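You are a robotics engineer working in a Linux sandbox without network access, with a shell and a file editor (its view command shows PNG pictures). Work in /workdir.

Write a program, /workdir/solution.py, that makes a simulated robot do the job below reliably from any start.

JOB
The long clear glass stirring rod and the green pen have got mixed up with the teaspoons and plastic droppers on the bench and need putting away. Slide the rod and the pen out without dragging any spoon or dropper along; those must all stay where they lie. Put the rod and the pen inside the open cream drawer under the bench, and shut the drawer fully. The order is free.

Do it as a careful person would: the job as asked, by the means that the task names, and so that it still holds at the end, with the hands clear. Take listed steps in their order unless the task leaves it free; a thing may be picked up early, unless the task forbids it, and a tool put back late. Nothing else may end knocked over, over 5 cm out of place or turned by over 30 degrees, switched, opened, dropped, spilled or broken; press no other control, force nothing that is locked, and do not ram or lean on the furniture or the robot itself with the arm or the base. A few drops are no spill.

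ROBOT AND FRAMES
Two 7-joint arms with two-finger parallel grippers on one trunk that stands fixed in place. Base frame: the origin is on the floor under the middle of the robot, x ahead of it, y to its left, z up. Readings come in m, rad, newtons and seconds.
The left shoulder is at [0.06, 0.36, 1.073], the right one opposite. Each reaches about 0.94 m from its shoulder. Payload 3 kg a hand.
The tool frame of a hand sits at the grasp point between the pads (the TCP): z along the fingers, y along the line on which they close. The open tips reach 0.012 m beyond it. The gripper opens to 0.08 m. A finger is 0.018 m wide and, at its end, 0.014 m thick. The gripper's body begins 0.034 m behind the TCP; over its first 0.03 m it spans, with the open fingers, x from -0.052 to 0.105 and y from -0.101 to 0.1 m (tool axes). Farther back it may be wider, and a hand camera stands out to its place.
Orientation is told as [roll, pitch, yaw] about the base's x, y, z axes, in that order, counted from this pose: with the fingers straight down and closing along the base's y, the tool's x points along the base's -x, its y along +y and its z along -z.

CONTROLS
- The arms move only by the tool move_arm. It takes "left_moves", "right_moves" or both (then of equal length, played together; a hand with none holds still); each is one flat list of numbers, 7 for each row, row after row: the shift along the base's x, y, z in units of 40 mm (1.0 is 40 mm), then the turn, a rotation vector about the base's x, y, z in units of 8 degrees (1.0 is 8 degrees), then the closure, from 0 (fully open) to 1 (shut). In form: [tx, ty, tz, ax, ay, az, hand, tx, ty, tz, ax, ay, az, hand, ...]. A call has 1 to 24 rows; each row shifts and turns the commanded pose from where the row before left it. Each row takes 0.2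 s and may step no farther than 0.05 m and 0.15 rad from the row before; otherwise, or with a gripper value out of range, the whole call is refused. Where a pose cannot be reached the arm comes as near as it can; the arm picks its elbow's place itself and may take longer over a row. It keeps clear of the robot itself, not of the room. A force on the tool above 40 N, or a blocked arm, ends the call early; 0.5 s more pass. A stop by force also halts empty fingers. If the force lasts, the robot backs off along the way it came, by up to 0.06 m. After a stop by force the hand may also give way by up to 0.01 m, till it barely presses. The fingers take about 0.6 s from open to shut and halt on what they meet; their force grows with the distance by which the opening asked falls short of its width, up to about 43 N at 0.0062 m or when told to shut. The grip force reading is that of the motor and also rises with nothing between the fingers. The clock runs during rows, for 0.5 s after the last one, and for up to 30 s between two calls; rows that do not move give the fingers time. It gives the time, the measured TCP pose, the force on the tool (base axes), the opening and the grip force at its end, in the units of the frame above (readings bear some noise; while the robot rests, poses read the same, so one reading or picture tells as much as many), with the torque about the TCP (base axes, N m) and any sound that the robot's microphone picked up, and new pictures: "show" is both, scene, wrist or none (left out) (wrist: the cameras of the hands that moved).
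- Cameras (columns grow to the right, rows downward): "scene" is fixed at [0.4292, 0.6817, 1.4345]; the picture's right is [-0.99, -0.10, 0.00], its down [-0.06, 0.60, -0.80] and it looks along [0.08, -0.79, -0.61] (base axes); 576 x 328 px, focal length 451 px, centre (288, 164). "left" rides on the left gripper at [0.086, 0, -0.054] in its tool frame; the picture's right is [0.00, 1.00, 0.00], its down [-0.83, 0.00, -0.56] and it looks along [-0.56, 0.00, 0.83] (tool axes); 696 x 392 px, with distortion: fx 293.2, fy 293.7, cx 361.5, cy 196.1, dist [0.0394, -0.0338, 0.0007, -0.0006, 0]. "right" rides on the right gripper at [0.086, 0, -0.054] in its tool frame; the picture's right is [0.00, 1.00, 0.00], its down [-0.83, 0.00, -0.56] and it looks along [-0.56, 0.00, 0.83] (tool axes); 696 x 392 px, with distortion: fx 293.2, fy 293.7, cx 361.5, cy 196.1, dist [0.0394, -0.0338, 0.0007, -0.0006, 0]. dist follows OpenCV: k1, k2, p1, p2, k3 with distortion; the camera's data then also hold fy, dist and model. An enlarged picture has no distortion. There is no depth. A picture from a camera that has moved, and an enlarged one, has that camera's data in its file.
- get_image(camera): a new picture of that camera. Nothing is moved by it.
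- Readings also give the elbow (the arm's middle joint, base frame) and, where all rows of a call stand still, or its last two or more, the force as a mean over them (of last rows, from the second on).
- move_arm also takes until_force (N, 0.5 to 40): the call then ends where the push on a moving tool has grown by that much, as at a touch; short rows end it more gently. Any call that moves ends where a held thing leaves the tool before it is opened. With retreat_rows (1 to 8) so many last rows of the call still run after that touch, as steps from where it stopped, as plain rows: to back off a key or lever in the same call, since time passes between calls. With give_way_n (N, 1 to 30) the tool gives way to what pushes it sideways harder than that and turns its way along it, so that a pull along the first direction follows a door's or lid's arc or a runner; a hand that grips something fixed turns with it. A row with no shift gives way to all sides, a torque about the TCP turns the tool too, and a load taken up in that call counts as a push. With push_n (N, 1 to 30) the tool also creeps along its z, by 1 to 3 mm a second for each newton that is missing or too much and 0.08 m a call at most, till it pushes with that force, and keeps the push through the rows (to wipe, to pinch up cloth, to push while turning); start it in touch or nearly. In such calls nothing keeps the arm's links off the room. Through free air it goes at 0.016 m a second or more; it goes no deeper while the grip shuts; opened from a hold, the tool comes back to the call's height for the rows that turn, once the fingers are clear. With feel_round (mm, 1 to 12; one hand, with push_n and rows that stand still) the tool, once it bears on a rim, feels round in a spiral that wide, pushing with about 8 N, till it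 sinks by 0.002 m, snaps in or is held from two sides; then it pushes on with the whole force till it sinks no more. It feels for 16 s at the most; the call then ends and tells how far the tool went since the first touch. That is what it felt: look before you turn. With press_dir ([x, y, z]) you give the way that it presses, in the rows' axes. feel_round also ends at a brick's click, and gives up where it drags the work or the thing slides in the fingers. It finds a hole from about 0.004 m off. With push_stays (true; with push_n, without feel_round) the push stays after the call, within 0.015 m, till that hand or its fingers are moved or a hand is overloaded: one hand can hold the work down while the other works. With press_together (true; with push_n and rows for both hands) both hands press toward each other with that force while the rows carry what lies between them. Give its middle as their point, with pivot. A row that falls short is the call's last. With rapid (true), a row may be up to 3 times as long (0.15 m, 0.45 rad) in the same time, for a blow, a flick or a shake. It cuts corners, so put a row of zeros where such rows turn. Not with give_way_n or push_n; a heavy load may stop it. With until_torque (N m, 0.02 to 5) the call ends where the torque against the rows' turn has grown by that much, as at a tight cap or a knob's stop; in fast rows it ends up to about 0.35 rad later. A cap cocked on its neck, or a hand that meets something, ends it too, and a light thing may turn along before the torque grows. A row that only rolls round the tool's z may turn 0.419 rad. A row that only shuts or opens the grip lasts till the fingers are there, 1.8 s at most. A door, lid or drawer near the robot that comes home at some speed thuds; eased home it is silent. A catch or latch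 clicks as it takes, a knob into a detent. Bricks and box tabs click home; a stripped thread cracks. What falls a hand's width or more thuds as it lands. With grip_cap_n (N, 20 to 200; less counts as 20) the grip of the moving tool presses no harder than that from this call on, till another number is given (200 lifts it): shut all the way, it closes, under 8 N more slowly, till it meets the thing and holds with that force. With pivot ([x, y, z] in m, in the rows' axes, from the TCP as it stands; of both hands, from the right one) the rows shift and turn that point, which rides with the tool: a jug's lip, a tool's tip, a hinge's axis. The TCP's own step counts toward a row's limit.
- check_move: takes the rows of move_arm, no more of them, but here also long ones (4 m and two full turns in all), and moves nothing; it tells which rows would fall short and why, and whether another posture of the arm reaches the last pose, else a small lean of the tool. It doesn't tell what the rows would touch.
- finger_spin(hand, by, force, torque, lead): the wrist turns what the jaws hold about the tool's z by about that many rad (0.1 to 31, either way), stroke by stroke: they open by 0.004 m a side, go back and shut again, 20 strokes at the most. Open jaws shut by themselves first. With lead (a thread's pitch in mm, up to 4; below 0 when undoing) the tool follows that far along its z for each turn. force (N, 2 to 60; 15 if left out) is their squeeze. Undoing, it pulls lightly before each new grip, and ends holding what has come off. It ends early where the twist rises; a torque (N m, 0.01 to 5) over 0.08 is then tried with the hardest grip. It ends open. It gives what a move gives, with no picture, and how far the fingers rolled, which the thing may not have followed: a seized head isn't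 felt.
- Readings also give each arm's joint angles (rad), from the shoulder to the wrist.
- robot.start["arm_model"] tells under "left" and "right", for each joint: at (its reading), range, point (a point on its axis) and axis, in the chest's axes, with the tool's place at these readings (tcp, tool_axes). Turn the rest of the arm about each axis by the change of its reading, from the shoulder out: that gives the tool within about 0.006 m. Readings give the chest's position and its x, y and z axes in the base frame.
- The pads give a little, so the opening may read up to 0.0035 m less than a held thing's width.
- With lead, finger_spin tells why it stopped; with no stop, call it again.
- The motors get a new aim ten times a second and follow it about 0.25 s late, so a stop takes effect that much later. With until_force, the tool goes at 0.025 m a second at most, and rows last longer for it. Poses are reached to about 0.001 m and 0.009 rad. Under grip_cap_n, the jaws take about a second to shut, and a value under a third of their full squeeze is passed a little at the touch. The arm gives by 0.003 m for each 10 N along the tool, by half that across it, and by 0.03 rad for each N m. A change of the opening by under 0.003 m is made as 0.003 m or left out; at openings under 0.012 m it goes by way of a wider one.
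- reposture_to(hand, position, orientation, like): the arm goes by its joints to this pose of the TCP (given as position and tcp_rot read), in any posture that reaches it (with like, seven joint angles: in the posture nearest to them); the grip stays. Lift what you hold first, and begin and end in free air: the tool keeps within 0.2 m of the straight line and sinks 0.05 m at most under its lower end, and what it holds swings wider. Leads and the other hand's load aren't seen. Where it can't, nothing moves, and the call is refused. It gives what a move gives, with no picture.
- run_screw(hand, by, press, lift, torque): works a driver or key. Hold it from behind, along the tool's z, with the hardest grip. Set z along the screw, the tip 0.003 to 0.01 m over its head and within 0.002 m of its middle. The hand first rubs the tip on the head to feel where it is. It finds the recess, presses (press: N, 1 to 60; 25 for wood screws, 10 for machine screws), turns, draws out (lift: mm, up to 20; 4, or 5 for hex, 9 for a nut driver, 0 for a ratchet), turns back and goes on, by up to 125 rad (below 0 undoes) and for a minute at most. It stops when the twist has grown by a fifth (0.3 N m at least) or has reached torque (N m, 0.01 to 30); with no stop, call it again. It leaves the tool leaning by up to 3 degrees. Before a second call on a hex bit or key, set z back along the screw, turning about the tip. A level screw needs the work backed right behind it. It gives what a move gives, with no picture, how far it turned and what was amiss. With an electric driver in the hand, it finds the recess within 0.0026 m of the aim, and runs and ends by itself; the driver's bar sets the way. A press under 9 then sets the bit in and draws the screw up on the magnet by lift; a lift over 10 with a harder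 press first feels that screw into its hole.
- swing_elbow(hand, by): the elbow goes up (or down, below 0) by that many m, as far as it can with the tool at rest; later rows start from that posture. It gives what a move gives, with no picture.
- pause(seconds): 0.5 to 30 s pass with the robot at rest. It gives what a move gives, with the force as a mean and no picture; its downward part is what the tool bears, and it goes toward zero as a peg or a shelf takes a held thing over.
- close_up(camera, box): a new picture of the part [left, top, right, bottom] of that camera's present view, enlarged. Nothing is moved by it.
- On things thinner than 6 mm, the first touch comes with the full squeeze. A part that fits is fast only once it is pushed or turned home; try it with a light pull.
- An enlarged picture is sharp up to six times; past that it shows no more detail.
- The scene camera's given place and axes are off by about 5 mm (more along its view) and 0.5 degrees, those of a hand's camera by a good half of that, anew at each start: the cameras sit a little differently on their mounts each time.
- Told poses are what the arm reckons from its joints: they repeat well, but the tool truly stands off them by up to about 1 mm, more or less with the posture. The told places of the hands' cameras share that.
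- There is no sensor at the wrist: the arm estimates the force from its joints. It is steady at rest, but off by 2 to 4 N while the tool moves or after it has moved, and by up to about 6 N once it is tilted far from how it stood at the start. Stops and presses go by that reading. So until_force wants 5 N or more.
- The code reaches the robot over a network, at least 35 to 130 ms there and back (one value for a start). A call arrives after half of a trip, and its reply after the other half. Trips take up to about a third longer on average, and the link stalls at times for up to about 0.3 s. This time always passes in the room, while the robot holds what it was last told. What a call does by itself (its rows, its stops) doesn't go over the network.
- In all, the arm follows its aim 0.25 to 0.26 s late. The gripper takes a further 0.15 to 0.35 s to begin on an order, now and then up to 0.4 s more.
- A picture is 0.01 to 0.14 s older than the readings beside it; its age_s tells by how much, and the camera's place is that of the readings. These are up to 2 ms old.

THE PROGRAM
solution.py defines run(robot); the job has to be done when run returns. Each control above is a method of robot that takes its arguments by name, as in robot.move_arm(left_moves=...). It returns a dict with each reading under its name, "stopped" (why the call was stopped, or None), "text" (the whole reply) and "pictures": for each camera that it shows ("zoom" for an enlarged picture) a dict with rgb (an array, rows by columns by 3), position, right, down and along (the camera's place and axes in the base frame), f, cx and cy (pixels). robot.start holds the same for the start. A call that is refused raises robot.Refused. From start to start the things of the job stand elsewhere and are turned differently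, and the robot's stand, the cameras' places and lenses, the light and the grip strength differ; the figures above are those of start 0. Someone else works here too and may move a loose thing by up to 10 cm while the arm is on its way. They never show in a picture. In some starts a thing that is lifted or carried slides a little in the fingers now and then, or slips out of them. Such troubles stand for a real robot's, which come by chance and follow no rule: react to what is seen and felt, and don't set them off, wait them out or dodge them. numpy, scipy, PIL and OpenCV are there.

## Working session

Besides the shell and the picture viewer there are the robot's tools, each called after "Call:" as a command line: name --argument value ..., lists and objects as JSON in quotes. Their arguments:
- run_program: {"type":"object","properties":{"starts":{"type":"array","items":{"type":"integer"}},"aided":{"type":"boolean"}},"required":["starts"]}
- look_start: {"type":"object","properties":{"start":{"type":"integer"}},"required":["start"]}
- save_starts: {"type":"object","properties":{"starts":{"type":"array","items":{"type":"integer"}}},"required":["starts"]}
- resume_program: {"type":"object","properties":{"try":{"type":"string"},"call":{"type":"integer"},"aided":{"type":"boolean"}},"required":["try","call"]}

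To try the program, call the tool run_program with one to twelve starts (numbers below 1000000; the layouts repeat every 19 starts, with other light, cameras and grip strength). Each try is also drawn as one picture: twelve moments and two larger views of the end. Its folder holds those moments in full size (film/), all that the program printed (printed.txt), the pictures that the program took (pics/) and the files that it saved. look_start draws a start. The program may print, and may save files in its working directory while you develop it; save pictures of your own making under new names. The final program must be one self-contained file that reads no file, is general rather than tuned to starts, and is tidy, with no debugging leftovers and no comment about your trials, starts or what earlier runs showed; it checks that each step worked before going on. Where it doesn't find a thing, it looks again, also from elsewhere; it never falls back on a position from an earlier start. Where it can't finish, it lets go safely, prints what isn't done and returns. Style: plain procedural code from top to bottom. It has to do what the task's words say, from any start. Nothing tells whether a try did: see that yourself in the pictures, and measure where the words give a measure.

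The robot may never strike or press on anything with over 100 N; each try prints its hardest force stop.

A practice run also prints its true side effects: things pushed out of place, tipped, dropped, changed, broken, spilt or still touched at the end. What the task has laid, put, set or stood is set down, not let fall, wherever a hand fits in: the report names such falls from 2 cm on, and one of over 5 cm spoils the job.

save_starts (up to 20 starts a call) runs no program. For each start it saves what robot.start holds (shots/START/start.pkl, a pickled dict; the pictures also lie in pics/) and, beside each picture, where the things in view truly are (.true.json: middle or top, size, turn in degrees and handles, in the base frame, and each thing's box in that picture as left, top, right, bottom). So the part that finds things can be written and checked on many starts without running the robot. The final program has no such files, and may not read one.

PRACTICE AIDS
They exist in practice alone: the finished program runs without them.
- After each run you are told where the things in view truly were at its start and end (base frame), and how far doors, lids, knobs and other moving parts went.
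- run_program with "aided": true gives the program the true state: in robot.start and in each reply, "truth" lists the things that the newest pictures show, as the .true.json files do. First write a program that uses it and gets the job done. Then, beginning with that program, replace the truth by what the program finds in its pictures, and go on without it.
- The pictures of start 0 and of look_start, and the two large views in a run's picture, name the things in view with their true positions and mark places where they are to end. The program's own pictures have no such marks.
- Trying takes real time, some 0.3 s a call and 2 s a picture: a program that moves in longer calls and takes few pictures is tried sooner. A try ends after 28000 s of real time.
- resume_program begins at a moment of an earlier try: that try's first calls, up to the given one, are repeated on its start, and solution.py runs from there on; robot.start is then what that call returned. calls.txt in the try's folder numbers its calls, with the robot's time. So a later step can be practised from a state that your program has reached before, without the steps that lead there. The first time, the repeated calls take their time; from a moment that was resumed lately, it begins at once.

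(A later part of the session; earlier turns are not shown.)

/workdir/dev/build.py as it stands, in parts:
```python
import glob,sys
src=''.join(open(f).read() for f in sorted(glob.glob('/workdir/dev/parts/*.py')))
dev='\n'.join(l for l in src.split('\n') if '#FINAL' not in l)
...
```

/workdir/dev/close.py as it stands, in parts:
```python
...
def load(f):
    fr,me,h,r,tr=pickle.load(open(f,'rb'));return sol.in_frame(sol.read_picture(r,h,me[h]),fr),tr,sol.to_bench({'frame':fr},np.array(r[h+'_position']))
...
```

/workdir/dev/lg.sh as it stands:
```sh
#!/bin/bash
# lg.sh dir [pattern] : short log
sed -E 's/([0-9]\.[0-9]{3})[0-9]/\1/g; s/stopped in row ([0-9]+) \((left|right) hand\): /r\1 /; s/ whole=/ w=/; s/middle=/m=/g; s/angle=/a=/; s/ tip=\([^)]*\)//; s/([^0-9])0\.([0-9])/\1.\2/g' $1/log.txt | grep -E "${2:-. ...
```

Call:
run_program --starts '[100,101,102,103,104,105,106,107,108,109]'

```text
start 100: the program ran to its end; ended at 155 s after 91 calls; force stops 0; side effects: none; picture: runs/016_start100/film.png
truly, at the start (base frame, m): stirring rod middle [0.67, -0.176, 0.803], turned -90.0 degrees; valves drawer middle [0.56, -0.22, 0.622], slid to 0.25 (shut 0.0, open 0.38); pen middle [0.637, 0.061, 0.805], turned -93.0 degrees; teaspoon middle [0.79, -0.246, 0.807], turned -85.0 degrees; dropper middle [0.729, -0.166, 0.807], turned 85.0 degrees; teaspoon middle [0.675, -0.396, 0.807], turned 70.0 degrees; left instrument stand range dial middle [0.79, -0.122, 1.174], turned to 0.0 degrees (shut 0.0, open 240.0); left instrument stand flow dial middle [0.77, -0.122, 0.86], turned to 0.0 degrees (shut 0.0, open 240.0); left instrument stand zero dial middle [0.79, -0.067, 1.174], turned to 120.0 degrees (shut 0.0, open 240.0);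 teaspoon middle [0.675, 0.234, 0.807], turned -70.0 degrees; dropper middle [0.72, 0.104, 0.807], turned -100.0 degrees
truly, at the end (base frame, m): valves drawer middle [0.81, -0.22, 0.622], slid to 0.0 (shut 0.0, open 0.38); teaspoon middle [0.79, -0.246, 0.807], turned -85.0 degrees; dropper middle [0.729, -0.166, 0.807], turned 85.0 degrees; left instrument stand flow dial middle [0.77, -0.122, 0.86], turned to 0.0 degrees (shut 0.0, open 240.0); teaspoon middle [0.675, -0.396, 0.807], turned 70.0 degrees; left instrument stand range dial middle [0.79, -0.122, 1.174], turned to 0.0 degrees (shut 0.0, open 240.0); left instrument stand zero dial middle [0.79, -0.067, 1.174], turned to 120.0 degrees (shut 0.0, open 240.0)
truly, parts that move: valves drawer slides from 0 (shut) to 380 (open) mm: 250 at the start, -0 to 303.8 on the way, 0 at the end; left instrument stand range dial turns from 0 (shut) to 240 (open) degrees: 0 at the start, 0 to 0 on the way, 0 at the end; left instrument stand flow dial turns from 0 (shut) to 240 (open) degrees: 0 at the start, 0 to 0 on the way, 0 at the end; left instrument stand zero dial turns from 0 (shut) to 240 (open) degrees: 120 at the start, 120 to 120 on the way, 120 at the end; eluents cupboard door turns from 0 (shut) to 100 (open) degrees: 0 at the start, 0 to 0 on the way, 0 at the end
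The rod and the pen are in the drawer, and the drawer is shut.

start 101: the program ran to its end; ended at 145 s after 89 calls; force stops 0; side effects: none; picture: runs/016_start101/film.png
truly, at the start (base frame, m): stirring rod middle [0.62, -0.1, 0.803], turned -90.0 degrees; valves drawer middle [0.51, -0.17, 0.622], slid to 0.25 (shut 0.0, open 0.38); pen middle [0.62, 0.15, 0.805], turned -90.0 degrees; teaspoon middle [0.67, 0.01, 0.807], turned -80.0 degrees; dropper middle [0.775, -0.164, 0.807], turned 14.0 degrees; dropper middle [0.67, 0.18, 0.807], turned -100.0 degrees; teaspoon middle [0.625, -0.32, 0.807], turned 70.0 degrees; teaspoon middle [0.625, 0.31, 0.807], turned -70.0 degrees; left instrument stand zero dial middle [0.74, -0.017, 1.174], turned to 120.0 degrees (shut 0.0, open 240.0); left instrument stand flow dial middle [0.72, -0.072, 0.86], turned to 0.0 degrees (shut 0.0, open 240.0); left instrument stand range dial middle [0.74, -0.072, 1.174], turned to 0.0 degrees (shut 0.0, open 240.0); bottle cap middle [0.74, -0.696, 0.963], turned -90.0 degrees; lab bottle middle [0.74, -0.696, 0.892], turned -90.0 degrees
truly, at the end (base frame, m): valves drawer middle [0.76, -0.17, 0.622], slid to 0.0 (shut 0.0, open 0.38); teaspoon middle [0.67, 0.01, 0.807], turned -80.0 degrees; dropper middle [0.775, -0.164, 0.807], turned 14.0 degrees; teaspoon middle [0.625, -0.32, 0.807], turned 70.0 degrees; left instrument stand range dial middle [0.74, -0.072, 1.174], turned to 0.0 degrees (shut 0.0, open 240.0); left instrument stand zero dial middle [0.74, -0.017, 1.174], turned to 120.0 degrees (shut 0.0, open 240.0)
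truly, parts that move: valves drawer slides from 0 (shut) to 380 (open) mm: 250 at the start, -0 to 303.9 on the way, 0 at the end; left instrument stand zero dial turns from 0 (shut) to 240 (open) degrees: 120 at the start, 120 to 120 on the way, 120 at the end; left instrument stand flow dial turns from 0 (shut) to 240 (open) degrees: 0 at the start, 0 to 0 on the way, 0 at the end; left instrument stand range dial turns from 0 (shut) to 240 (open) degrees: 0 at the start, 0 to 0 on the way, 0 at the end; eluents cupboard door turns from 0 (shut) to 100 (open) degrees: 0 at the start, 0 to 0 on the way, 0 at the end
The rod and the pen are in the drawer, and the drawer is shut.

start 102: the program ran to its end; ended at 146 s after 90 calls; force stops 0; side effects: none; picture: runs/016_start102/film.png
truly, at the start (base frame, m): stirring rod middle [0.676, -0.074, 0.803], turned -92.0 degrees; valves drawer middle [0.61, -0.17, 0.622], slid to 0.25 (shut 0.0, open 0.38); pen middle [0.691, 0.144, 0.805], turned -94.0 degrees; teaspoon middle [0.729, -0.092, 0.807], turned -79.0 degrees; dropper middle [0.945, -0.335, 0.807], turned 51.0 degrees; left instrument stand zero dial middle [0.84, -0.017, 1.174], turned to 120.0 degrees (shut 0.0, open 240.0); left instrument stand range dial middle [0.84, -0.072, 1.174], turned to 0.0 degrees (shut 0.0, open 240.0); teaspoon middle [0.725, -0.322, 0.807], turned 70.0 degrees; dropper middle [0.77, 0.178, 0.807], turned -100.0 degrees; teaspoon middle [0.725, 0.308, 0.807], turned -70.0 degrees; left instrument stand flow dial middle [0.82, -0.072, 0.86], turned to 0.0 degrees (shut 0.0, open 240.0)
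truly, at the end (base frame, m): stirring rod middle [0.847, -0.167, 0.587], turned -90.0 degrees; valves drawer middle [0.86, -0.17, 0.622], slid to 0.0 (shut 0.0, open 0.38); pen middle [0.879, -0.109, 0.588], turned -88.0 degrees; teaspoon middle [0.729, -0.092, 0.807], turned -79.0 degrees; dropper middle [0.945, -0.335, 0.807], turned 51.0 degrees; teaspoon middle [0.725, -0.322, 0.807], turned 70.0 degrees; left instrument stand flow dial middle [0.82, -0.072, 0.86], turned to 0.0 degrees (shut 0.0, open 240.0); left instrument stand range dial middle [0.84, -0.072, 1.174], turned to 0.0 degrees (shut 0.0, open 240.0); left instrument stand zero dial middle [0.84, -0.017, 1.174], turned to 120.0 degrees (shut 0.0, open 240.0)
truly, parts that move: valves drawer slides from 0 (shut) to 380 (open) mm: 250 at the start, -0 to 303.9 on the way, 0 at the end; left instrument stand zero dial turns from 0 (shut) to 240 (open) degrees: 120 at the start, 120 to 120 on the way, 120 at the end; left instrument stand range dial turns from 0 (shut) to 240 (open) degrees: 0 at the start, 0 to 0 on the way, 0 at the end; left instrument stand flow dial turns from 0 (shut) to 240 (open) degrees: 0 at the start, 0 to 0 on the way, 0 at the end; eluents cupboard door turns from 0 (shut) to 100 (open) degrees: 0 at the start, 0 to 0 on the way, 0 at the end
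The rod and the pen are in the drawer, and the drawer is shut.

start 103: the program ran to its end; ended at 149 s after 89 calls; force stops 0; side effects: none; picture: runs/016_start103/film.png
truly, at the start (base frame, m): stirring rod middle [0.67, -0.024, 0.803], turned -90.0 degrees; valves drawer middle [0.56, -0.17, 0.622], slid to 0.25 (shut 0.0, open 0.38); pen middle [0.639, 0.172, 0.805], turned 85.0 degrees; teaspoon middle [0.717, 0.037, 0.807], turned 86.0 degrees; dropper middle [0.81, -0.209, 0.807], turned 60.0 degrees; teaspoon middle [0.675, -0.244, 0.807], turned 70.0 degrees; dropper middle [0.72, 0.256, 0.807], turned -100.0 degrees; teaspoon middle [0.675, 0.386, 0.807], turned -70.0 degrees; left instrument stand flow dial middle [0.77, -0.072, 0.86], turned to 0.0 degrees (shut 0.0, open 240.0); left instrument stand zero dial middle [0.79, -0.017, 1.174], turned to 120.0 degrees (shut 0.0, open 240.0); left instrument stand range dial middle [0.79, -0.072, 1.174], turned to 0.0 degrees (shut 0.0, open 240.0)
truly, at the end (base frame, m): valves drawer middle [0.81, -0.17, 0.622], slid to 0.0 (shut 0.0, open 0.38); teaspoon middle [0.717, 0.037, 0.807], turned 86.0 degrees; dropper middle [0.81, -0.209, 0.807], turned 60.0 degrees; teaspoon middle [0.675, -0.244, 0.807], turned 70.0 degrees; left instrument stand flow dial middle [0.77, -0.072, 0.86], turned to 0.0 degrees (shut 0.0, open 240.0); left instrument stand range dial middle [0.79, -0.072, 1.174], turned to 0.0 degrees (shut 0.0, open 240.0); left instrument stand zero dial middle [0.79, -0.017, 1.174], turned to 120.0 degrees (shut 0.0, open 240.0)
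truly, parts that move: valves drawer slides from 0 (shut) to 380 (open) mm: 250 at the start, -0 to 307.1 on the way, 0 at the end; left instrument stand flow dial turns from 0 (shut) to 240 (open) degrees: 0 at the start, 0 to 0 on the way, 0 at the end; left instrument stand zero dial turns from 0 (shut) to 240 (open) degrees: 120 at the start, 120 to 120 on the way, 120 at the end; left instrument stand range dial turns from 0 (shut) to 240 (open) degrees: 0 at the start, 0 to 0 on the way, 0 at the end
The rod and the pen are in the drawer, and the drawer is shut.

start 104: the program ran to its end; ended at 155 s after 90 calls; force stops 0; side effects: none; picture: runs/016_start104/film.png
truly, at the start (base frame, m): stirring rod middle [0.72, -0.082, 0.803], turned -90.0 degrees; valves drawer middle [0.61, -0.17, 0.622], slid to 0.25 (shut 0.0, open 0.38); pen middle [0.688, 0.164, 0.805], turned -91.0 degrees; teaspoon middle [0.792, 0.011, 0.807], turned -116.0 degrees; dropper middle [0.911, -0.336, 0.807], turned -43.0 degrees; teaspoon middle [0.725, 0.328, 0.807], turned -70.0 degrees; dropper middle [0.77, 0.198, 0.807], turned -100.0 degrees; teaspoon middle [0.725, -0.302, 0.807], turned 70.0 degrees; left instrument stand zero dial middle [0.84, -0.017, 1.174], turned to 120.0 degrees (shut 0.0, open 240.0); left instrument stand flow dial middle [0.82, -0.072, 0.86], turned to 0.0 degrees (shut 0.0, open 240.0)
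truly, at the end (base frame, m): stirring rod middle [0.849, -0.148, 0.587], turned -90.0 degrees; valves drawer middle [0.86, -0.17, 0.622], slid to 0.0 (shut 0.0, open 0.38); pen middle [0.881, -0.116, 0.588], turned -90.0 degrees; teaspoon middle [0.792, 0.011, 0.807], turned -116.0 degrees; dropper middle [0.911, -0.336, 0.807], turned -43.0 degrees; teaspoon middle [0.725, -0.302, 0.807], turned 70.0 degrees; left instrument stand flow dial middle [0.82, -0.072, 0.86], turned to 0.0 degrees (shut 0.0, open 240.0); left instrument stand zero dial middle [0.84, -0.017, 1.174], turned to 120.0 degrees (shut 0.0, open 240.0)
truly, parts that move: valves drawer slides from 0 (shut) to 380 (open) mm: 250 at the start, -0 to 308.1 on the way, 0 at the end; left instrument stand zero dial turns from 0 (shut) to 240 (open) degrees: 120 at the start, 120 to 120 on the way, 120 at the end; left instrument stand flow dial turns from 0 (shut) to 240 (open) degrees: 0 at the start, 0 to 0 on the way, 0 at the end
The rod and the pen are in the drawer, and the drawer is shut.

start 105: the program ran to its end; ended at 159 s after 99 calls; force stops 0; side effects: none; picture: runs/016_start105/film.png
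truly, at the start (base frame, m): stirring rod middle [0.67, 0.006, 0.803], turned -86.0 degrees; valves drawer middle [0.56, -0.12, 0.622], slid to 0.25 (shut 0.0, open 0.38); pen middle [0.67, 0.22, 0.805], turned -90.0 degrees; teaspoon middle [0.72, 0.08, 0.807], turned -80.0 degrees; teaspoon middle [0.675, -0.25, 0.807], turned 70.0 degrees; dropper middle [0.72, 0.25, 0.807], turned -100.0 degrees; teaspoon middle [0.675, 0.38, 0.807], turned -70.0 degrees; left instrument stand flow dial middle [0.77, -0.022, 0.86], turned to 0.0 degrees (shut 0.0, open 240.0); supply box middle [0.762, -0.205, 0.61], turned -85.0 degrees
truly, at the end (base frame, m): valves drawer middle [0.81, -0.12, 0.622], slid to -0.0 (shut 0.0, open 0.38); teaspoon middle [0.72, 0.08, 0.807], turned -80.0 degrees; dropper middle [0.854, -0.076, 0.807], turned -7.0 degrees; teaspoon middle [0.675, -0.25, 0.807], turned 70.0 degrees; left instrument stand flow dial middle [0.77, -0.022, 0.86], turned to 0.0 degrees (shut 0.0, open 240.0)
truly, parts that move: valves drawer slides from 0 (shut) to 380 (open) mm: 250 at the start, -0 to 308.2 on the way, -0 at the end; left instrument stand flow dial turns from 0 (shut) to 240 (open) degrees: 0 at the start, 0 to 0 on the way, 0 at the end; eluents cupboard door turns from 0 (shut) to 100 (open) degrees: 0 at the start, 0 to 0 on the way, 0 at the end
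Setback: the pen no longer lies where it was seen.
The rod and the pen are in the drawer, and the drawer is shut.

start 106: the program ran to its end; ended at 169 s after 101 calls; force stops 0; side effects: none; picture: runs/016_start106/film.png
truly, at the start (base frame, m): stirring rod middle [0.67, -0.045, 0.803], turned -90.0 degrees; valves drawer middle [0.56, -0.22, 0.622], slid to 0.25 (shut 0.0, open 0.38); pen middle [0.67, 0.205, 0.805], turned -90.0 degrees; teaspoon middle [0.753, 0.061, 0.807], turned -98.0 degrees; dropper middle [0.802, -0.291, 0.807], turned -160.0 degrees; dropper middle [0.72, 0.235, 0.807], turned -100.0 degrees; teaspoon middle [0.675, 0.365, 0.807], turned -70.0 degrees; teaspoon middle [0.675, -0.265, 0.807], turned 70.0 degrees; left instrument stand flow dial middle [0.77, -0.122, 0.86], turned to 0.0 degrees (shut 0.0, open 240.0)
truly, at the end (base frame, m): valves drawer middle [0.81, -0.22, 0.622], slid to 0.0 (shut 0.0, open 0.38); teaspoon middle [0.753, 0.061, 0.807], turned -98.0 degrees; dropper middle [0.802, -0.291, 0.807], turned -160.0 degrees; teaspoon middle [0.675, -0.265, 0.807], turned 70.0 degrees; left instrument stand flow dial middle [0.77, -0.122, 0.86], turned to 0.0 degrees (shut 0.0, open 240.0); left instrument stand range dial middle [0.79, -0.122, 1.174], turned to 0.0 degrees (shut 0.0, open 240.0); left instrument stand zero dial middle [0.79, -0.067, 1.174], turned to 120.0 degrees (shut 0.0, open 240.0)
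truly, parts that move: valves drawer slides from 0 (shut) to 380 (open) mm: 250 at the start, -0 to 308.2 on the way, 0 at the end; left instrument stand flow dial turns from 0 (shut) to 240 (open) degrees: 0 at the start, 0 to 0 on the way, 0 at the end; eluents cupboard door turns from 0 (shut) to 100 (open) degrees: 0 at the start, 0 to 0 on the way, 0 at the end; left instrument stand range dial turns from 0 (shut) to 240 (open) degrees: 0 at the start, 0 to 0 on the way, 0 at the end; left instrument stand zero dial turns from 0 (shut) to 240 (open) degrees: 120 at the start, 120 to 120 on the way, 120 at the end
Setback: the pen no longer lies where it was seen.
The rod and the pen are in the drawer, and the drawer is shut.

start 107: the program ran to its end; ended at 172 s after 97 calls; force stops 0; side effects: none; picture: runs/016_start107/film.png
truly, at the start (base frame, m): stirring rod middle [0.72, -0.064, 0.803], turned -90.0 degrees; valves drawer middle [0.61, -0.17, 0.622], slid to 0.25 (shut 0.0, open 0.38); pen middle [0.711, 0.175, 0.805], turned 80.0 degrees; teaspoon middle [0.77, 0.046, 0.807], turned -80.0 degrees; dropper middle [0.884, -0.258, 0.807], turned -116.0 degrees; teaspoon middle [0.725, -0.284, 0.807], turned 70.0 degrees; teaspoon middle [0.725, 0.346, 0.807], turned -70.0 degrees; dropper middle [0.77, 0.216, 0.807], turned -100.0 degrees; left instrument stand zero dial middle [0.84, -0.017, 1.174], turned to 120.0 degrees (shut 0.0, open 240.0); left instrument stand range dial middle [0.84, -0.072, 1.174], turned to 0.0 degrees (shut 0.0, open 240.0); left instrument stand flow dial middle [0.82, -0.072, 0.86], turned to 0.0 degrees (shut 0.0, open 240.0)
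truly, at the end (base frame, m): stirring rod middle [0.849, -0.163, 0.587], turned -91.0 degrees; valves drawer middle [0.86, -0.17, 0.622], slid to 0.0 (shut 0.0, open 0.38); pen middle [0.885, -0.124, 0.588], turned 90.0 degrees; teaspoon middle [0.77, 0.046, 0.807], turned -80.0 degrees; dropper middle [0.884, -0.258, 0.807], turned -116.0 degrees; teaspoon middle [0.725, -0.284, 0.807], turned 70.0 degrees; left instrument stand flow dial middle [0.82, -0.072, 0.86], turned to 0.0 degrees (shut 0.0, open 240.0); left instrument stand range dial middle [0.84, -0.072, 1.174], turned to 0.0 degrees (shut 0.0, open 240.0); left instrument stand zero dial middle [0.84, -0.017, 1.174], turned to 120.0 degrees (shut 0.0, open 240.0)
truly, parts that move: valves drawer slides from 0 (shut) to 380 (open) mm: 250 at the start, -0 to 310.3 on the way, 0 at the end; left instrument stand zero dial turns from 0 (shut) to 240 (open) degrees: 120 at the start, 120 to 120 on the way, 120 at the end; left instrument stand range dial turns from 0 (shut) to 240 (open) degrees: 0 at the start, 0 to 0 on the way, 0 at the end; left instrument stand flow dial turns from 0 (shut) to 240 (open) degrees: 0 at the start, 0 to 0 on the way, 0 at the end; eluents cupboard door turns from 0 (shut) to 100 (open) degrees: 0 at the start, 0 to 0 on the way, 0 at the end
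Setback: the rod no longer lies where it was seen.
The rod and the pen are in the drawer, and the drawer is shut.

start 108: the program ran to its end; ended at 168 s after 99 calls; force stops 0; side effects: none; picture: runs/016_start108/film.png
truly, at the start (base frame, m): stirring rod middle [0.677, 0.2, 0.803], turned -45.0 degrees; valves drawer middle [0.693, 0.029, 0.622], slid to 0.25 (shut 0.0, open 0.38); pen middle [0.5, 0.377, 0.805], turned -45.0 degrees; teaspoon middle [0.666, 0.311, 0.807], turned -41.0 degrees; dropper middle [0.818, 0.216, 0.807], turned -149.0 degrees; dropper middle [0.514, 0.434, 0.807], turned -55.0 degrees; left instrument stand flow dial middle [0.772, 0.246, 0.86], turned to 0.0 degrees (shut 0.0, open 240.0); teaspoon middle [0.39, 0.494, 0.807], turned -25.0 degrees; teaspoon middle [0.836, 0.048, 0.807], turned 115.0 degrees
truly, at the end (base frame, m): valves drawer middle [0.87, 0.205, 0.622], slid to 0.0 (shut 0.0, open 0.38); teaspoon middle [0.666, 0.311, 0.807], turned -41.0 degrees; dropper middle [0.818, 0.216, 0.807], turned -149.0 degrees; teaspoon middle [0.836, 0.048, 0.807], turned 115.0 degrees; left instrument stand flow dial middle [0.772, 0.246, 0.86], turned to 0.0 degrees (shut 0.0, open 240.0); left instrument stand range dial middle [0.786, 0.26, 1.174], turned to 0.0 degrees (shut 0.0, open 240.0); left instrument stand zero dial middle [0.747, 0.299, 1.174], turned to 120.0 degrees (shut 0.0, open 240.0)
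truly, parts that move: valves drawer slides from 0 (shut) to 380 (open) mm: 250 at the start, -0 to 305.4 on the way, 0 at the end; left instrument stand flow dial turns from 0 (shut) to 240 (open) degrees: 0 at the start, 0 to 0 on the way, 0 at the end; eluents cupboard door turns from 0 (shut) to 100 (open) degrees: 0 at the start, 0 to 0 on the way, 0 at the end; left instrument stand range dial turns from 0 (shut) to 240 (open) degrees: 0 at the start, 0 to 0 on the way, 0 at the end; left instrument stand zero dial turns from 0 (shut) to 240 (open) degrees: 120 at the start, 120 to 120 on the way, 120 at the end
Setback: the pen no longer lies where it was seen.
The rod and the pen are in the drawer, and the drawer is shut.

start 109: the program ran to its end; ended at 155 s after 89 calls; force stops 0; side effects: none; picture: runs/016_start109/film.png
truly, at the start (base frame, m): stirring rod middle [0.67, 0.023, 0.803], turned -90.0 degrees; valves drawer middle [0.56, -0.12, 0.622], slid to 0.25 (shut 0.0, open 0.38); pen middle [0.67, 0.273, 0.805], turned -90.0 degrees; teaspoon middle [0.727, 0.092, 0.807], turned -111.0 degrees; dropper middle [0.852, -0.15, 0.807], turned -155.0 degrees; teaspoon middle [0.675, -0.197, 0.807], turned 70.0 degrees; left instrument stand zero dial middle [0.79, 0.033, 1.174], turned to 120.0 degrees (shut 0.0, open 240.0); dropper middle [0.72, 0.303, 0.807], turned -100.0 degrees; left instrument stand range dial middle [0.79, -0.022, 1.174], turned to 0.0 degrees (shut 0.0, open 240.0); teaspoon middle [0.675, 0.433, 0.807], turned -70.0 degrees; left instrument stand flow dial middle [0.77, -0.022, 0.86], turned to 0.0 degrees (shut 0.0, open 240.0)
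truly, at the end (base frame, m): valves drawer middle [0.81, -0.12, 0.622], slid to 0.0 (shut 0.0, open 0.38); teaspoon middle [0.727, 0.092, 0.807], turned -111.0 degrees; dropper middle [0.852, -0.15, 0.807], turned -155.0 degrees; teaspoon middle [0.675, -0.197, 0.807], turned 70.0 degrees; left instrument stand flow dial middle [0.77, -0.022, 0.86], turned to 0.0 degrees (shut 0.0, open 240.0); left instrument stand range dial middle [0.79, -0.022, 1.174], turned to 0.0 degrees (shut 0.0, open 240.0); left instrument stand zero dial middle [0.79, 0.033, 1.174], turned to 120.0 degrees (shut 0.0, open 240.0)
truly, parts that move: valves drawer slides from 0 (shut) to 380 (open) mm: 250 at the start, -0 to 303.9 on the way, 0 at the end; left instrument stand zero dial turns from 0 (shut) to 240 (open) degrees: 120 at the start, 120 to 120 on the way, 120 at the end; left instrument stand range dial turns from 0 (shut) to 240 (open) degrees: 0 at the start, 0 to 0 on the way, 0 at the end; left instrument stand flow dial turns from 0 (shut) to 240 (open) degrees: 0 at the start, 0 to 0 on the way, 0 at the end
The rod and the pen are in the drawer, and the drawer is shut.
```

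```bash
cd /workdir/dev; for d in ../runs/016_*; do echo "== ${d#../runs/}"; ./lg.sh $d "MISS|TROUBLE|passed its|^check|^grasp|^slide|^touch" 190; done
```

```text
== 016_start100
grasp {name=pen hand=left side=-1 pose=(.017 .261 .813 -1.633 .000) opening=.027 room=.014 gap=.041 aside=0 m=.013 cost=.802}
touch r18 TOUCH (.019 .263 .812 -1.632 -.002) (-.700 -.400 1.300)
slide (.001 .020) (.012 .012 .010)
touch r17 TOUCH (-.094 .059 .596 -1.569 .002) (.000 .300 .700)
grasp {name=rod hand=right side=1 pose=(.037 .031 .813 1.575 .000) opening=.051 room=.018 gap=.023 aside=.014 m=-.013 cost=.579}
touch r16 TOUCH (.038 .032 .812 1.575 -.002) (.800 -.400 2.400)
slide (-.015 .000) (.012 .012 .012)
touch r16 TOUCH (-.128 -.008 .596 1.575 .000) (.700 .300 1.400)
check True True
== 016_start101
grasp {name=pen hand=left side=-1 pose=(.037 .353 .813 -1.575 .000) opening=.055 room=.021 gap=.018 aside=.014 m=-.040 cost=1.666}
touch r15 TOUCH (.039 .352 .812 -1.577 .000) (-1.100 .700 .700)
slide (-.015 .000) (.012 .012 .012)
touch r14 TOUCH (-.094 .059 .596 -1.570 -.002) (-.800 -1.100 .900)
grasp {name=rod hand=left side=-1 pose=(.043 .029 .813 -1.575 .000) opening=.037 room=.016 gap=.066 aside=.007 m=.040 cost=1.370}
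touch r17 TOUCH (.042 .029 .812 -1.576 .004) (-.800 .700 .300)
slide (-.025 .000) (.012 .012 .012)
touch r16 TOUCH (-.126 -.028 .595 -1.567 -.005) (-.700 -.300 .800)
check True True
== 016_start102
grasp {name=pen hand=left side=-1 pose=(.021 .312 .813 -1.642 .000) opening=.027 room=.013 gap=.042 aside=0 m=-.006 cost=.966}
touch r18 TOUCH (.023 .312 .812 -1.644 -.000) (-.300 .400 .800)
slide (.001 .019) (.012 .012 .012)
touch r17 TOUCH (-.095 .059 .596 -1.567 .000) (-.400 1.100 .500)
grasp {name=rod hand=right side=1 pose=(.004 .094 .813 1.531 .000) opening=.023 room=.025 gap=.023 aside=0 m=.000 cost=.000}
touch r19 TOUCH (.004 .094 .811 1.531 .002) (-.600 -.100 -1.300)
slide (-.001 -.025) (.012 .012 -.002)
touch r16 TOUCH (-.127 .000 .595 1.571 .003) (-.800 -.200 -1.500)
check True True
== 016_start103
grasp {name=pen hand=left side=-1 pose=(.015 .344 .813 -1.687 .000) opening=.027 room=.026 gap=.042 aside=0 m=-.006 cost=.017}
touch r18 TOUCH (.016 .343 .812 -1.690 -.004) (.400 2.500 -2.100)
slide (.002 .019) (.012 .012 .007)
touch r16 TOUCH (-.095 .060 .595 -1.566 .003) (1.700 2.400 1.000)
grasp {name=rod hand=left side=-1 pose=(.041 .155 .813 -1.570 .000) opening=.036 room=.010 gap=.015 aside=.007 m=-.013 cost=3.441}
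touch r18 TOUCH (.040 .156 .812 -1.571 -.000) (-.800 4.000 .600)
slide (-.020 .000) (.012 .010 .012)
touch r16 TOUCH (-.128 .009 .596 -1.569 .002) (.900 1.200 .800)
check True False
== 016_start104
grasp {name=pen hand=left side=-1 pose=(.018 .339 .813 -1.579 .000) opening=.027 room=.024 gap=.046 aside=0 m=-.013 cost=.213}
touch r17 TOUCH (.019 .340 .812 -1.576 .000) (-2.300 -1.500 2.000)
slide (-.000 -.025) (.012 .012 .011)
touch r16 TOUCH (-.095 .059 .596 -1.572 .000) (-1.100 .000 1.800)
grasp {name=rod hand=right side=1 pose=(.042 .029 .813 1.579 .000) opening=.037 room=.017 gap=.068 aside=.007 m=-.053 cost=1.340}
touch r17 TOUCH (.041 .029 .812 1.578 .002) (.300 -.400 1.000)
slide (-.020 .000) (.012 .012 .012)
touch r14 TOUCH (-.129 -.037 .595 1.569 .002) (-2.000 .900 -.600)
check True True
== 016_start105
TROUBLE the pen no longer lies where it was seen 30.300 (.041 .380 .849 -1.605 -.002) .079 ()
grasp {name=pen hand=left side=-1 pose=(.024 .399 .813 -1.576 .000) opening=.027 room=.035 gap=.039 aside=0 m=-.006 cost=.017}
touch r18 TOUCH (.025 .400 .812 -1.575 -.002) (.300 .000 -.300)
slide (-.000 -.025) (.012 .012 .012)
touch r16 TOUCH (-.094 .059 .596 -1.575 .000) (.700 -1.000 -1.800)
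grasp {name=rod hand=left side=-1 pose=(.027 .160 .813 -1.505 .000) opening=.065 room=.015 gap=.029 aside=.021 m=-.040 cost=2.056}
touch r19 TOUCH (.027 .161 .812 -1.500 .001) (.300 -1.000 -1.300)
slide (.000 -.010) (.012 .012 .012)
touch r17 TOUCH (-.129 .027 .595 -1.572 .000) (1.700 .300 -.600)
check True True
== 016_start106
TROUBLE the pen no longer lies where it was seen 30.200 (.047 .458 .850 -1.601 -.001) .079 ()
grasp {name=pen hand=left side=-1 pose=(.033 .478 .813 -1.569 .000) opening=.027 room=.035 gap=.039 aside=0 m=-.006 cost=.207}
touch r19 TOUCH (.034 .478 .812 -1.568 -.002) (.100 .000 1.000)
slide (-.015 .000) (.012 .012 .012)
touch r16 TOUCH (-.095 .059 .596 -1.571 .000) (-.100 .300 2.700)
grasp {name=rod hand=right side=1 pose=(.042 .165 .813 1.570 .000) opening=.037 room=.010 gap=.067 aside=.007 m=-.013 cost=1.597}
touch r18 TOUCH (.042 .166 .812 1.574 -.002) (-1.300 -.300 -1.200)
slide (-.020 .000) (.012 .009 .012)
touch r16 TOUCH (-.129 -.009 .596 1.567 .000) (-2.900 .100 -1.200)
check True True
== 016_start107
grasp {name=pen hand=left side=-1 pose=(.036 .360 .813 -1.742 .000) opening=.041 room=.019 gap=.021 aside=.007 m=-.020 cost=.404}
touch r17 TOUCH (.036 .358 .812 -1.743 .000) (.300 1.100 1.600)
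slide (.003 .019) (.012 .012 .012)
touch r15 TOUCH (-.095 .060 .596 -1.568 .002) (1.800 -1.100 .000)
TROUBLE the rod no longer lies where it was seen 77.100 (.044 .158 .849 -1.577 .004) .079 ()
grasp {name=rod hand=right side=1 pose=(.013 .173 .813 1.583 .000) opening=.023 room=.021 gap=.066 aside=0 m=-.013 cost=.145}
touch r17 TOUCH (.014 .173 .811 1.587 -.002) (-2.200 1.300 .900)
slide (.000 -.025) (.012 .012 .006)
touch r15 TOUCH (-.130 -.008 .595 1.569 .003) (-2.000 -.700 -.800)
check True True
== 016_start108
TROUBLE the pen no longer lies where it was seen 32.600 (.045 .420 .850 -1.602 .002) .079 ()
grasp {name=pen hand=left side=-1 pose=(.024 .400 .813 -1.570 .000) opening=.027 room=.035 gap=.042 aside=0 m=-.000 cost=.007}
touch r16 TOUCH (.022 .401 .812 -1.570 .002) (.200 .600 -.300)
slide (.000 -.025) (.012 .012 .012)
touch r16 TOUCH (-.096 .059 .596 -1.570 -.003) (-.500 .200 .900)
grasp {name=rod hand=left side=-1 pose=(.042 .154 .813 -1.570 .000) opening=.037 room=.009 gap=.046 aside=.007 m=-.026 cost=2.382}
touch r18 TOUCH (.043 .154 .812 -1.567 .002) (.200 .000 -.200)
slide (-.020 .000) (.012 .009 .012)
touch r17 TOUCH (-.128 .018 .596 -1.576 .000) (-.400 -.500 .900)
check True True
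== 016_start109
grasp {name=pen hand=left side=-1 pose=(.046 .426 .813 -1.571 .000) opening=.041 room=.022 gap=.017 aside=.007 m=-.040 cost=1.687}
touch r18 TOUCH (.047 .426 .812 -1.571 .000) (.500 -.500 2.600)
slide (-.025 .000) (.012 .012 .012)
touch r16 TOUCH (-.095 .060 .596 -1.571 -.000) (.400 1.000 1.000)
grasp {name=rod hand=left side=-1 pose=(.019 .114 .813 -1.579 .000) opening=.080 room=.011 gap=.028 aside=.032 m=.026 cost=4.071}
touch r18 TOUCH (.019 .114 .812 -1.576 .001) (1.100 1.500 1.300)
slide (-.000 -.025) (.012 .011 .012)
touch r17 TOUCH (-.127 -.019 .595 -1.574 .002) (1.400 .100 1.900)
check True True
```

View /workdir/runs/016_start106/film.png

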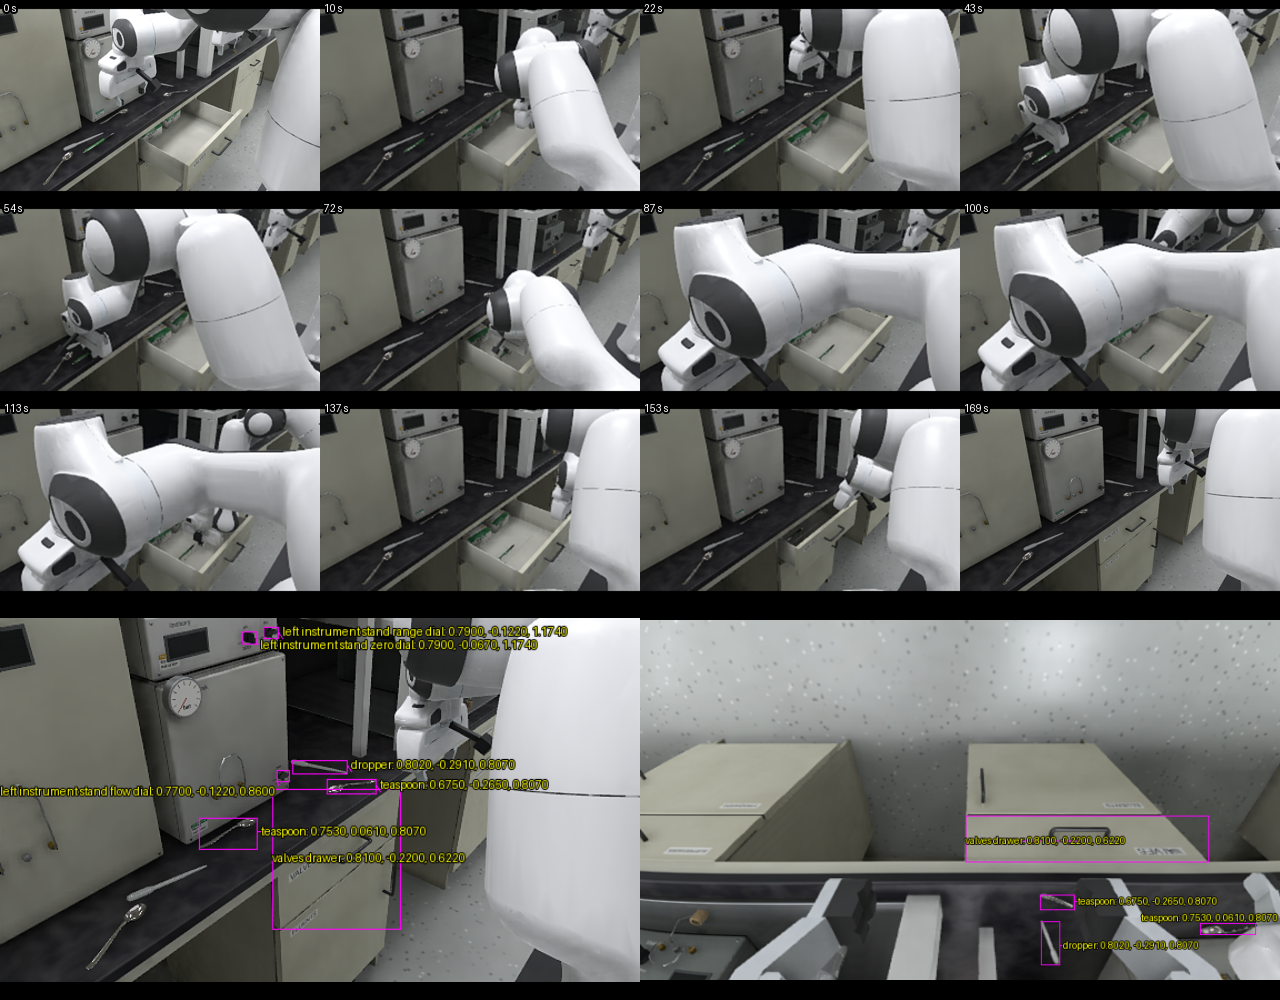

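```bash
cd /workdir/dev; ./lg.sh ../runs/016_start103 "LOOK|in drawer" 100 | tail -8; ls ../runs/016_start103/pics | tail -5; python3 - <<'E'
import pickle,glob,cv2,numpy as np
fs=sorted(glob.glob('/workdir/runs/016_start103/look*.pkl'))
r=pickle.load(open(fs[-3],'rb'))
im=r[3]['pictures'][r[2]]['rgb']
cv2.imwrite('r.png',cv2.resize(im[:,:,::-1],None,fx=1.6,fy=1.6,interpolation=cv2.INTER_CUBIC))
E
```

```text
LOOK 7 left 66.700 (-.030 .130 1.000 -.000 -.121) {}
LOOK 8 left 74.900 (.042 .160 .850 -1.580 .000) {}
LOOK 9 left 76.500 (.041 .156 .850 -1.571 .000) {}
LOOK 10 left 110.800 (-.200 .049 .970 -.000 .146) {}
LOOK 11 left 112.100 (-.200 .049 .970 -.002 .146) {}
in drawer {m=(-.126 .099) a=.004 w=True score=.195}
LOOK 12 left 114.000 (-.200 .049 .970 -.002 .146) {}
LOOK 13 left 148.700 (-.199 .050 .971 -.002 .147) {}
087_left.png
090_left.json
090_left.png
112_left.json
112_left.png
```

View /workdir/dev/r.png

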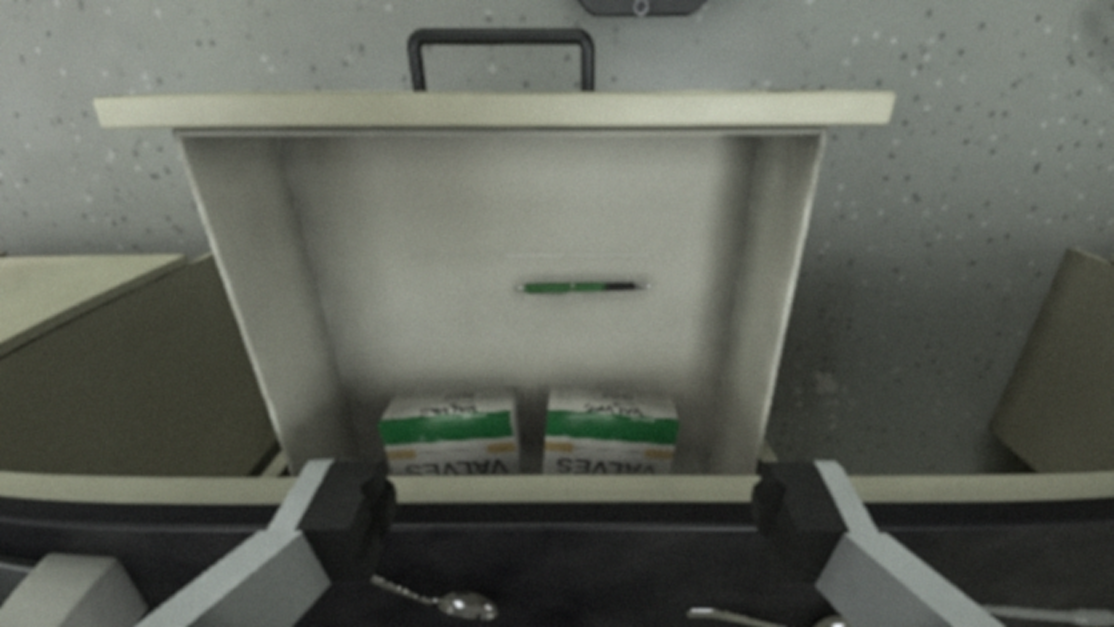

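```bash
cd /workdir/dev; cat > lint.py <<'E'
import ast,re,glob,collections
src=''.join(open(f).read() for f in sorted(glob.glob('/workdir/dev/parts/*.py')))
final='\n'.join(l.replace(' #FINAL','') for l in src.split('\n') if '#DEV' not in l).rstrip('\n')+'\n'
open('/tmp/final.py','w').write(final)
t=ast.parse(final);print(len(final.split('\n')),'lines')
for i,l in enumerate(final.split('\n'),1):
    if len(l)>100 or l!=l.rstrip(): print('long/trailing',i,l)
loads=collections.Counter(n.id for n in ast.walk(t) if isinstance(n,ast.Name) and isinstance(n.ctx,ast.Load))
for n in t.body:
    names=[]
    if isinstance(n,(ast.FunctionDef,ast.ClassDef)): names=[n.name]
    elif isinstance(n,ast.Assign): names=[x.id for tt in n.targets for x in ast.walk(tt) if isinstance(x,ast.Name)]
    elif isinstance(n,(ast.Import,ast.ImportFrom)): names=[a.asname or a.name for a in n.names]
    for k in names:
        if not loads[k]: print('unused',k)
import builtins
top=set()
for n in ast.walk(t):
    if isinstance(n,(ast.FunctionDef,ast.ClassDef)): top.add(n.name)
    if isinstance(n,ast.Name) and isinstance(n.ctx,ast.Store): top.add(n.id)
    if isinstance(n,ast.arg): top.add(n.arg)
    if isinstance(n,(ast.Import,ast.ImportFrom)): top|={a.asname or a.name for a in n.names}
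    if isinstance(n,ast.ExceptHandler): top.add(n.name)
print('undefined',[k for k in loads if k not in top and not hasattr(builtins,k)])
for f in ast.walk(t):
    if isinstance(f,ast.FunctionDef):
        L={n.id for n in ast.walk(f) if isinstance(n,ast.Name) and isinstance(n.ctx,ast.Load)}
        S={n.id for n in ast.walk(f) if isinstance(n,ast.Name) and isinstance(n.ctx,ast.Store)}|{a.arg for a in f.args.args}
        if S-L-{'_'}: print('local unused',f.name,S-L-{'_'})
print(re.findall(r'note\(|record\(|#DEV|open\(',final), re.findall(r'\n\n\n\n',final))
E
python3 lint.py
```

```text
1147 lines
unused run
undefined []
[] []
```

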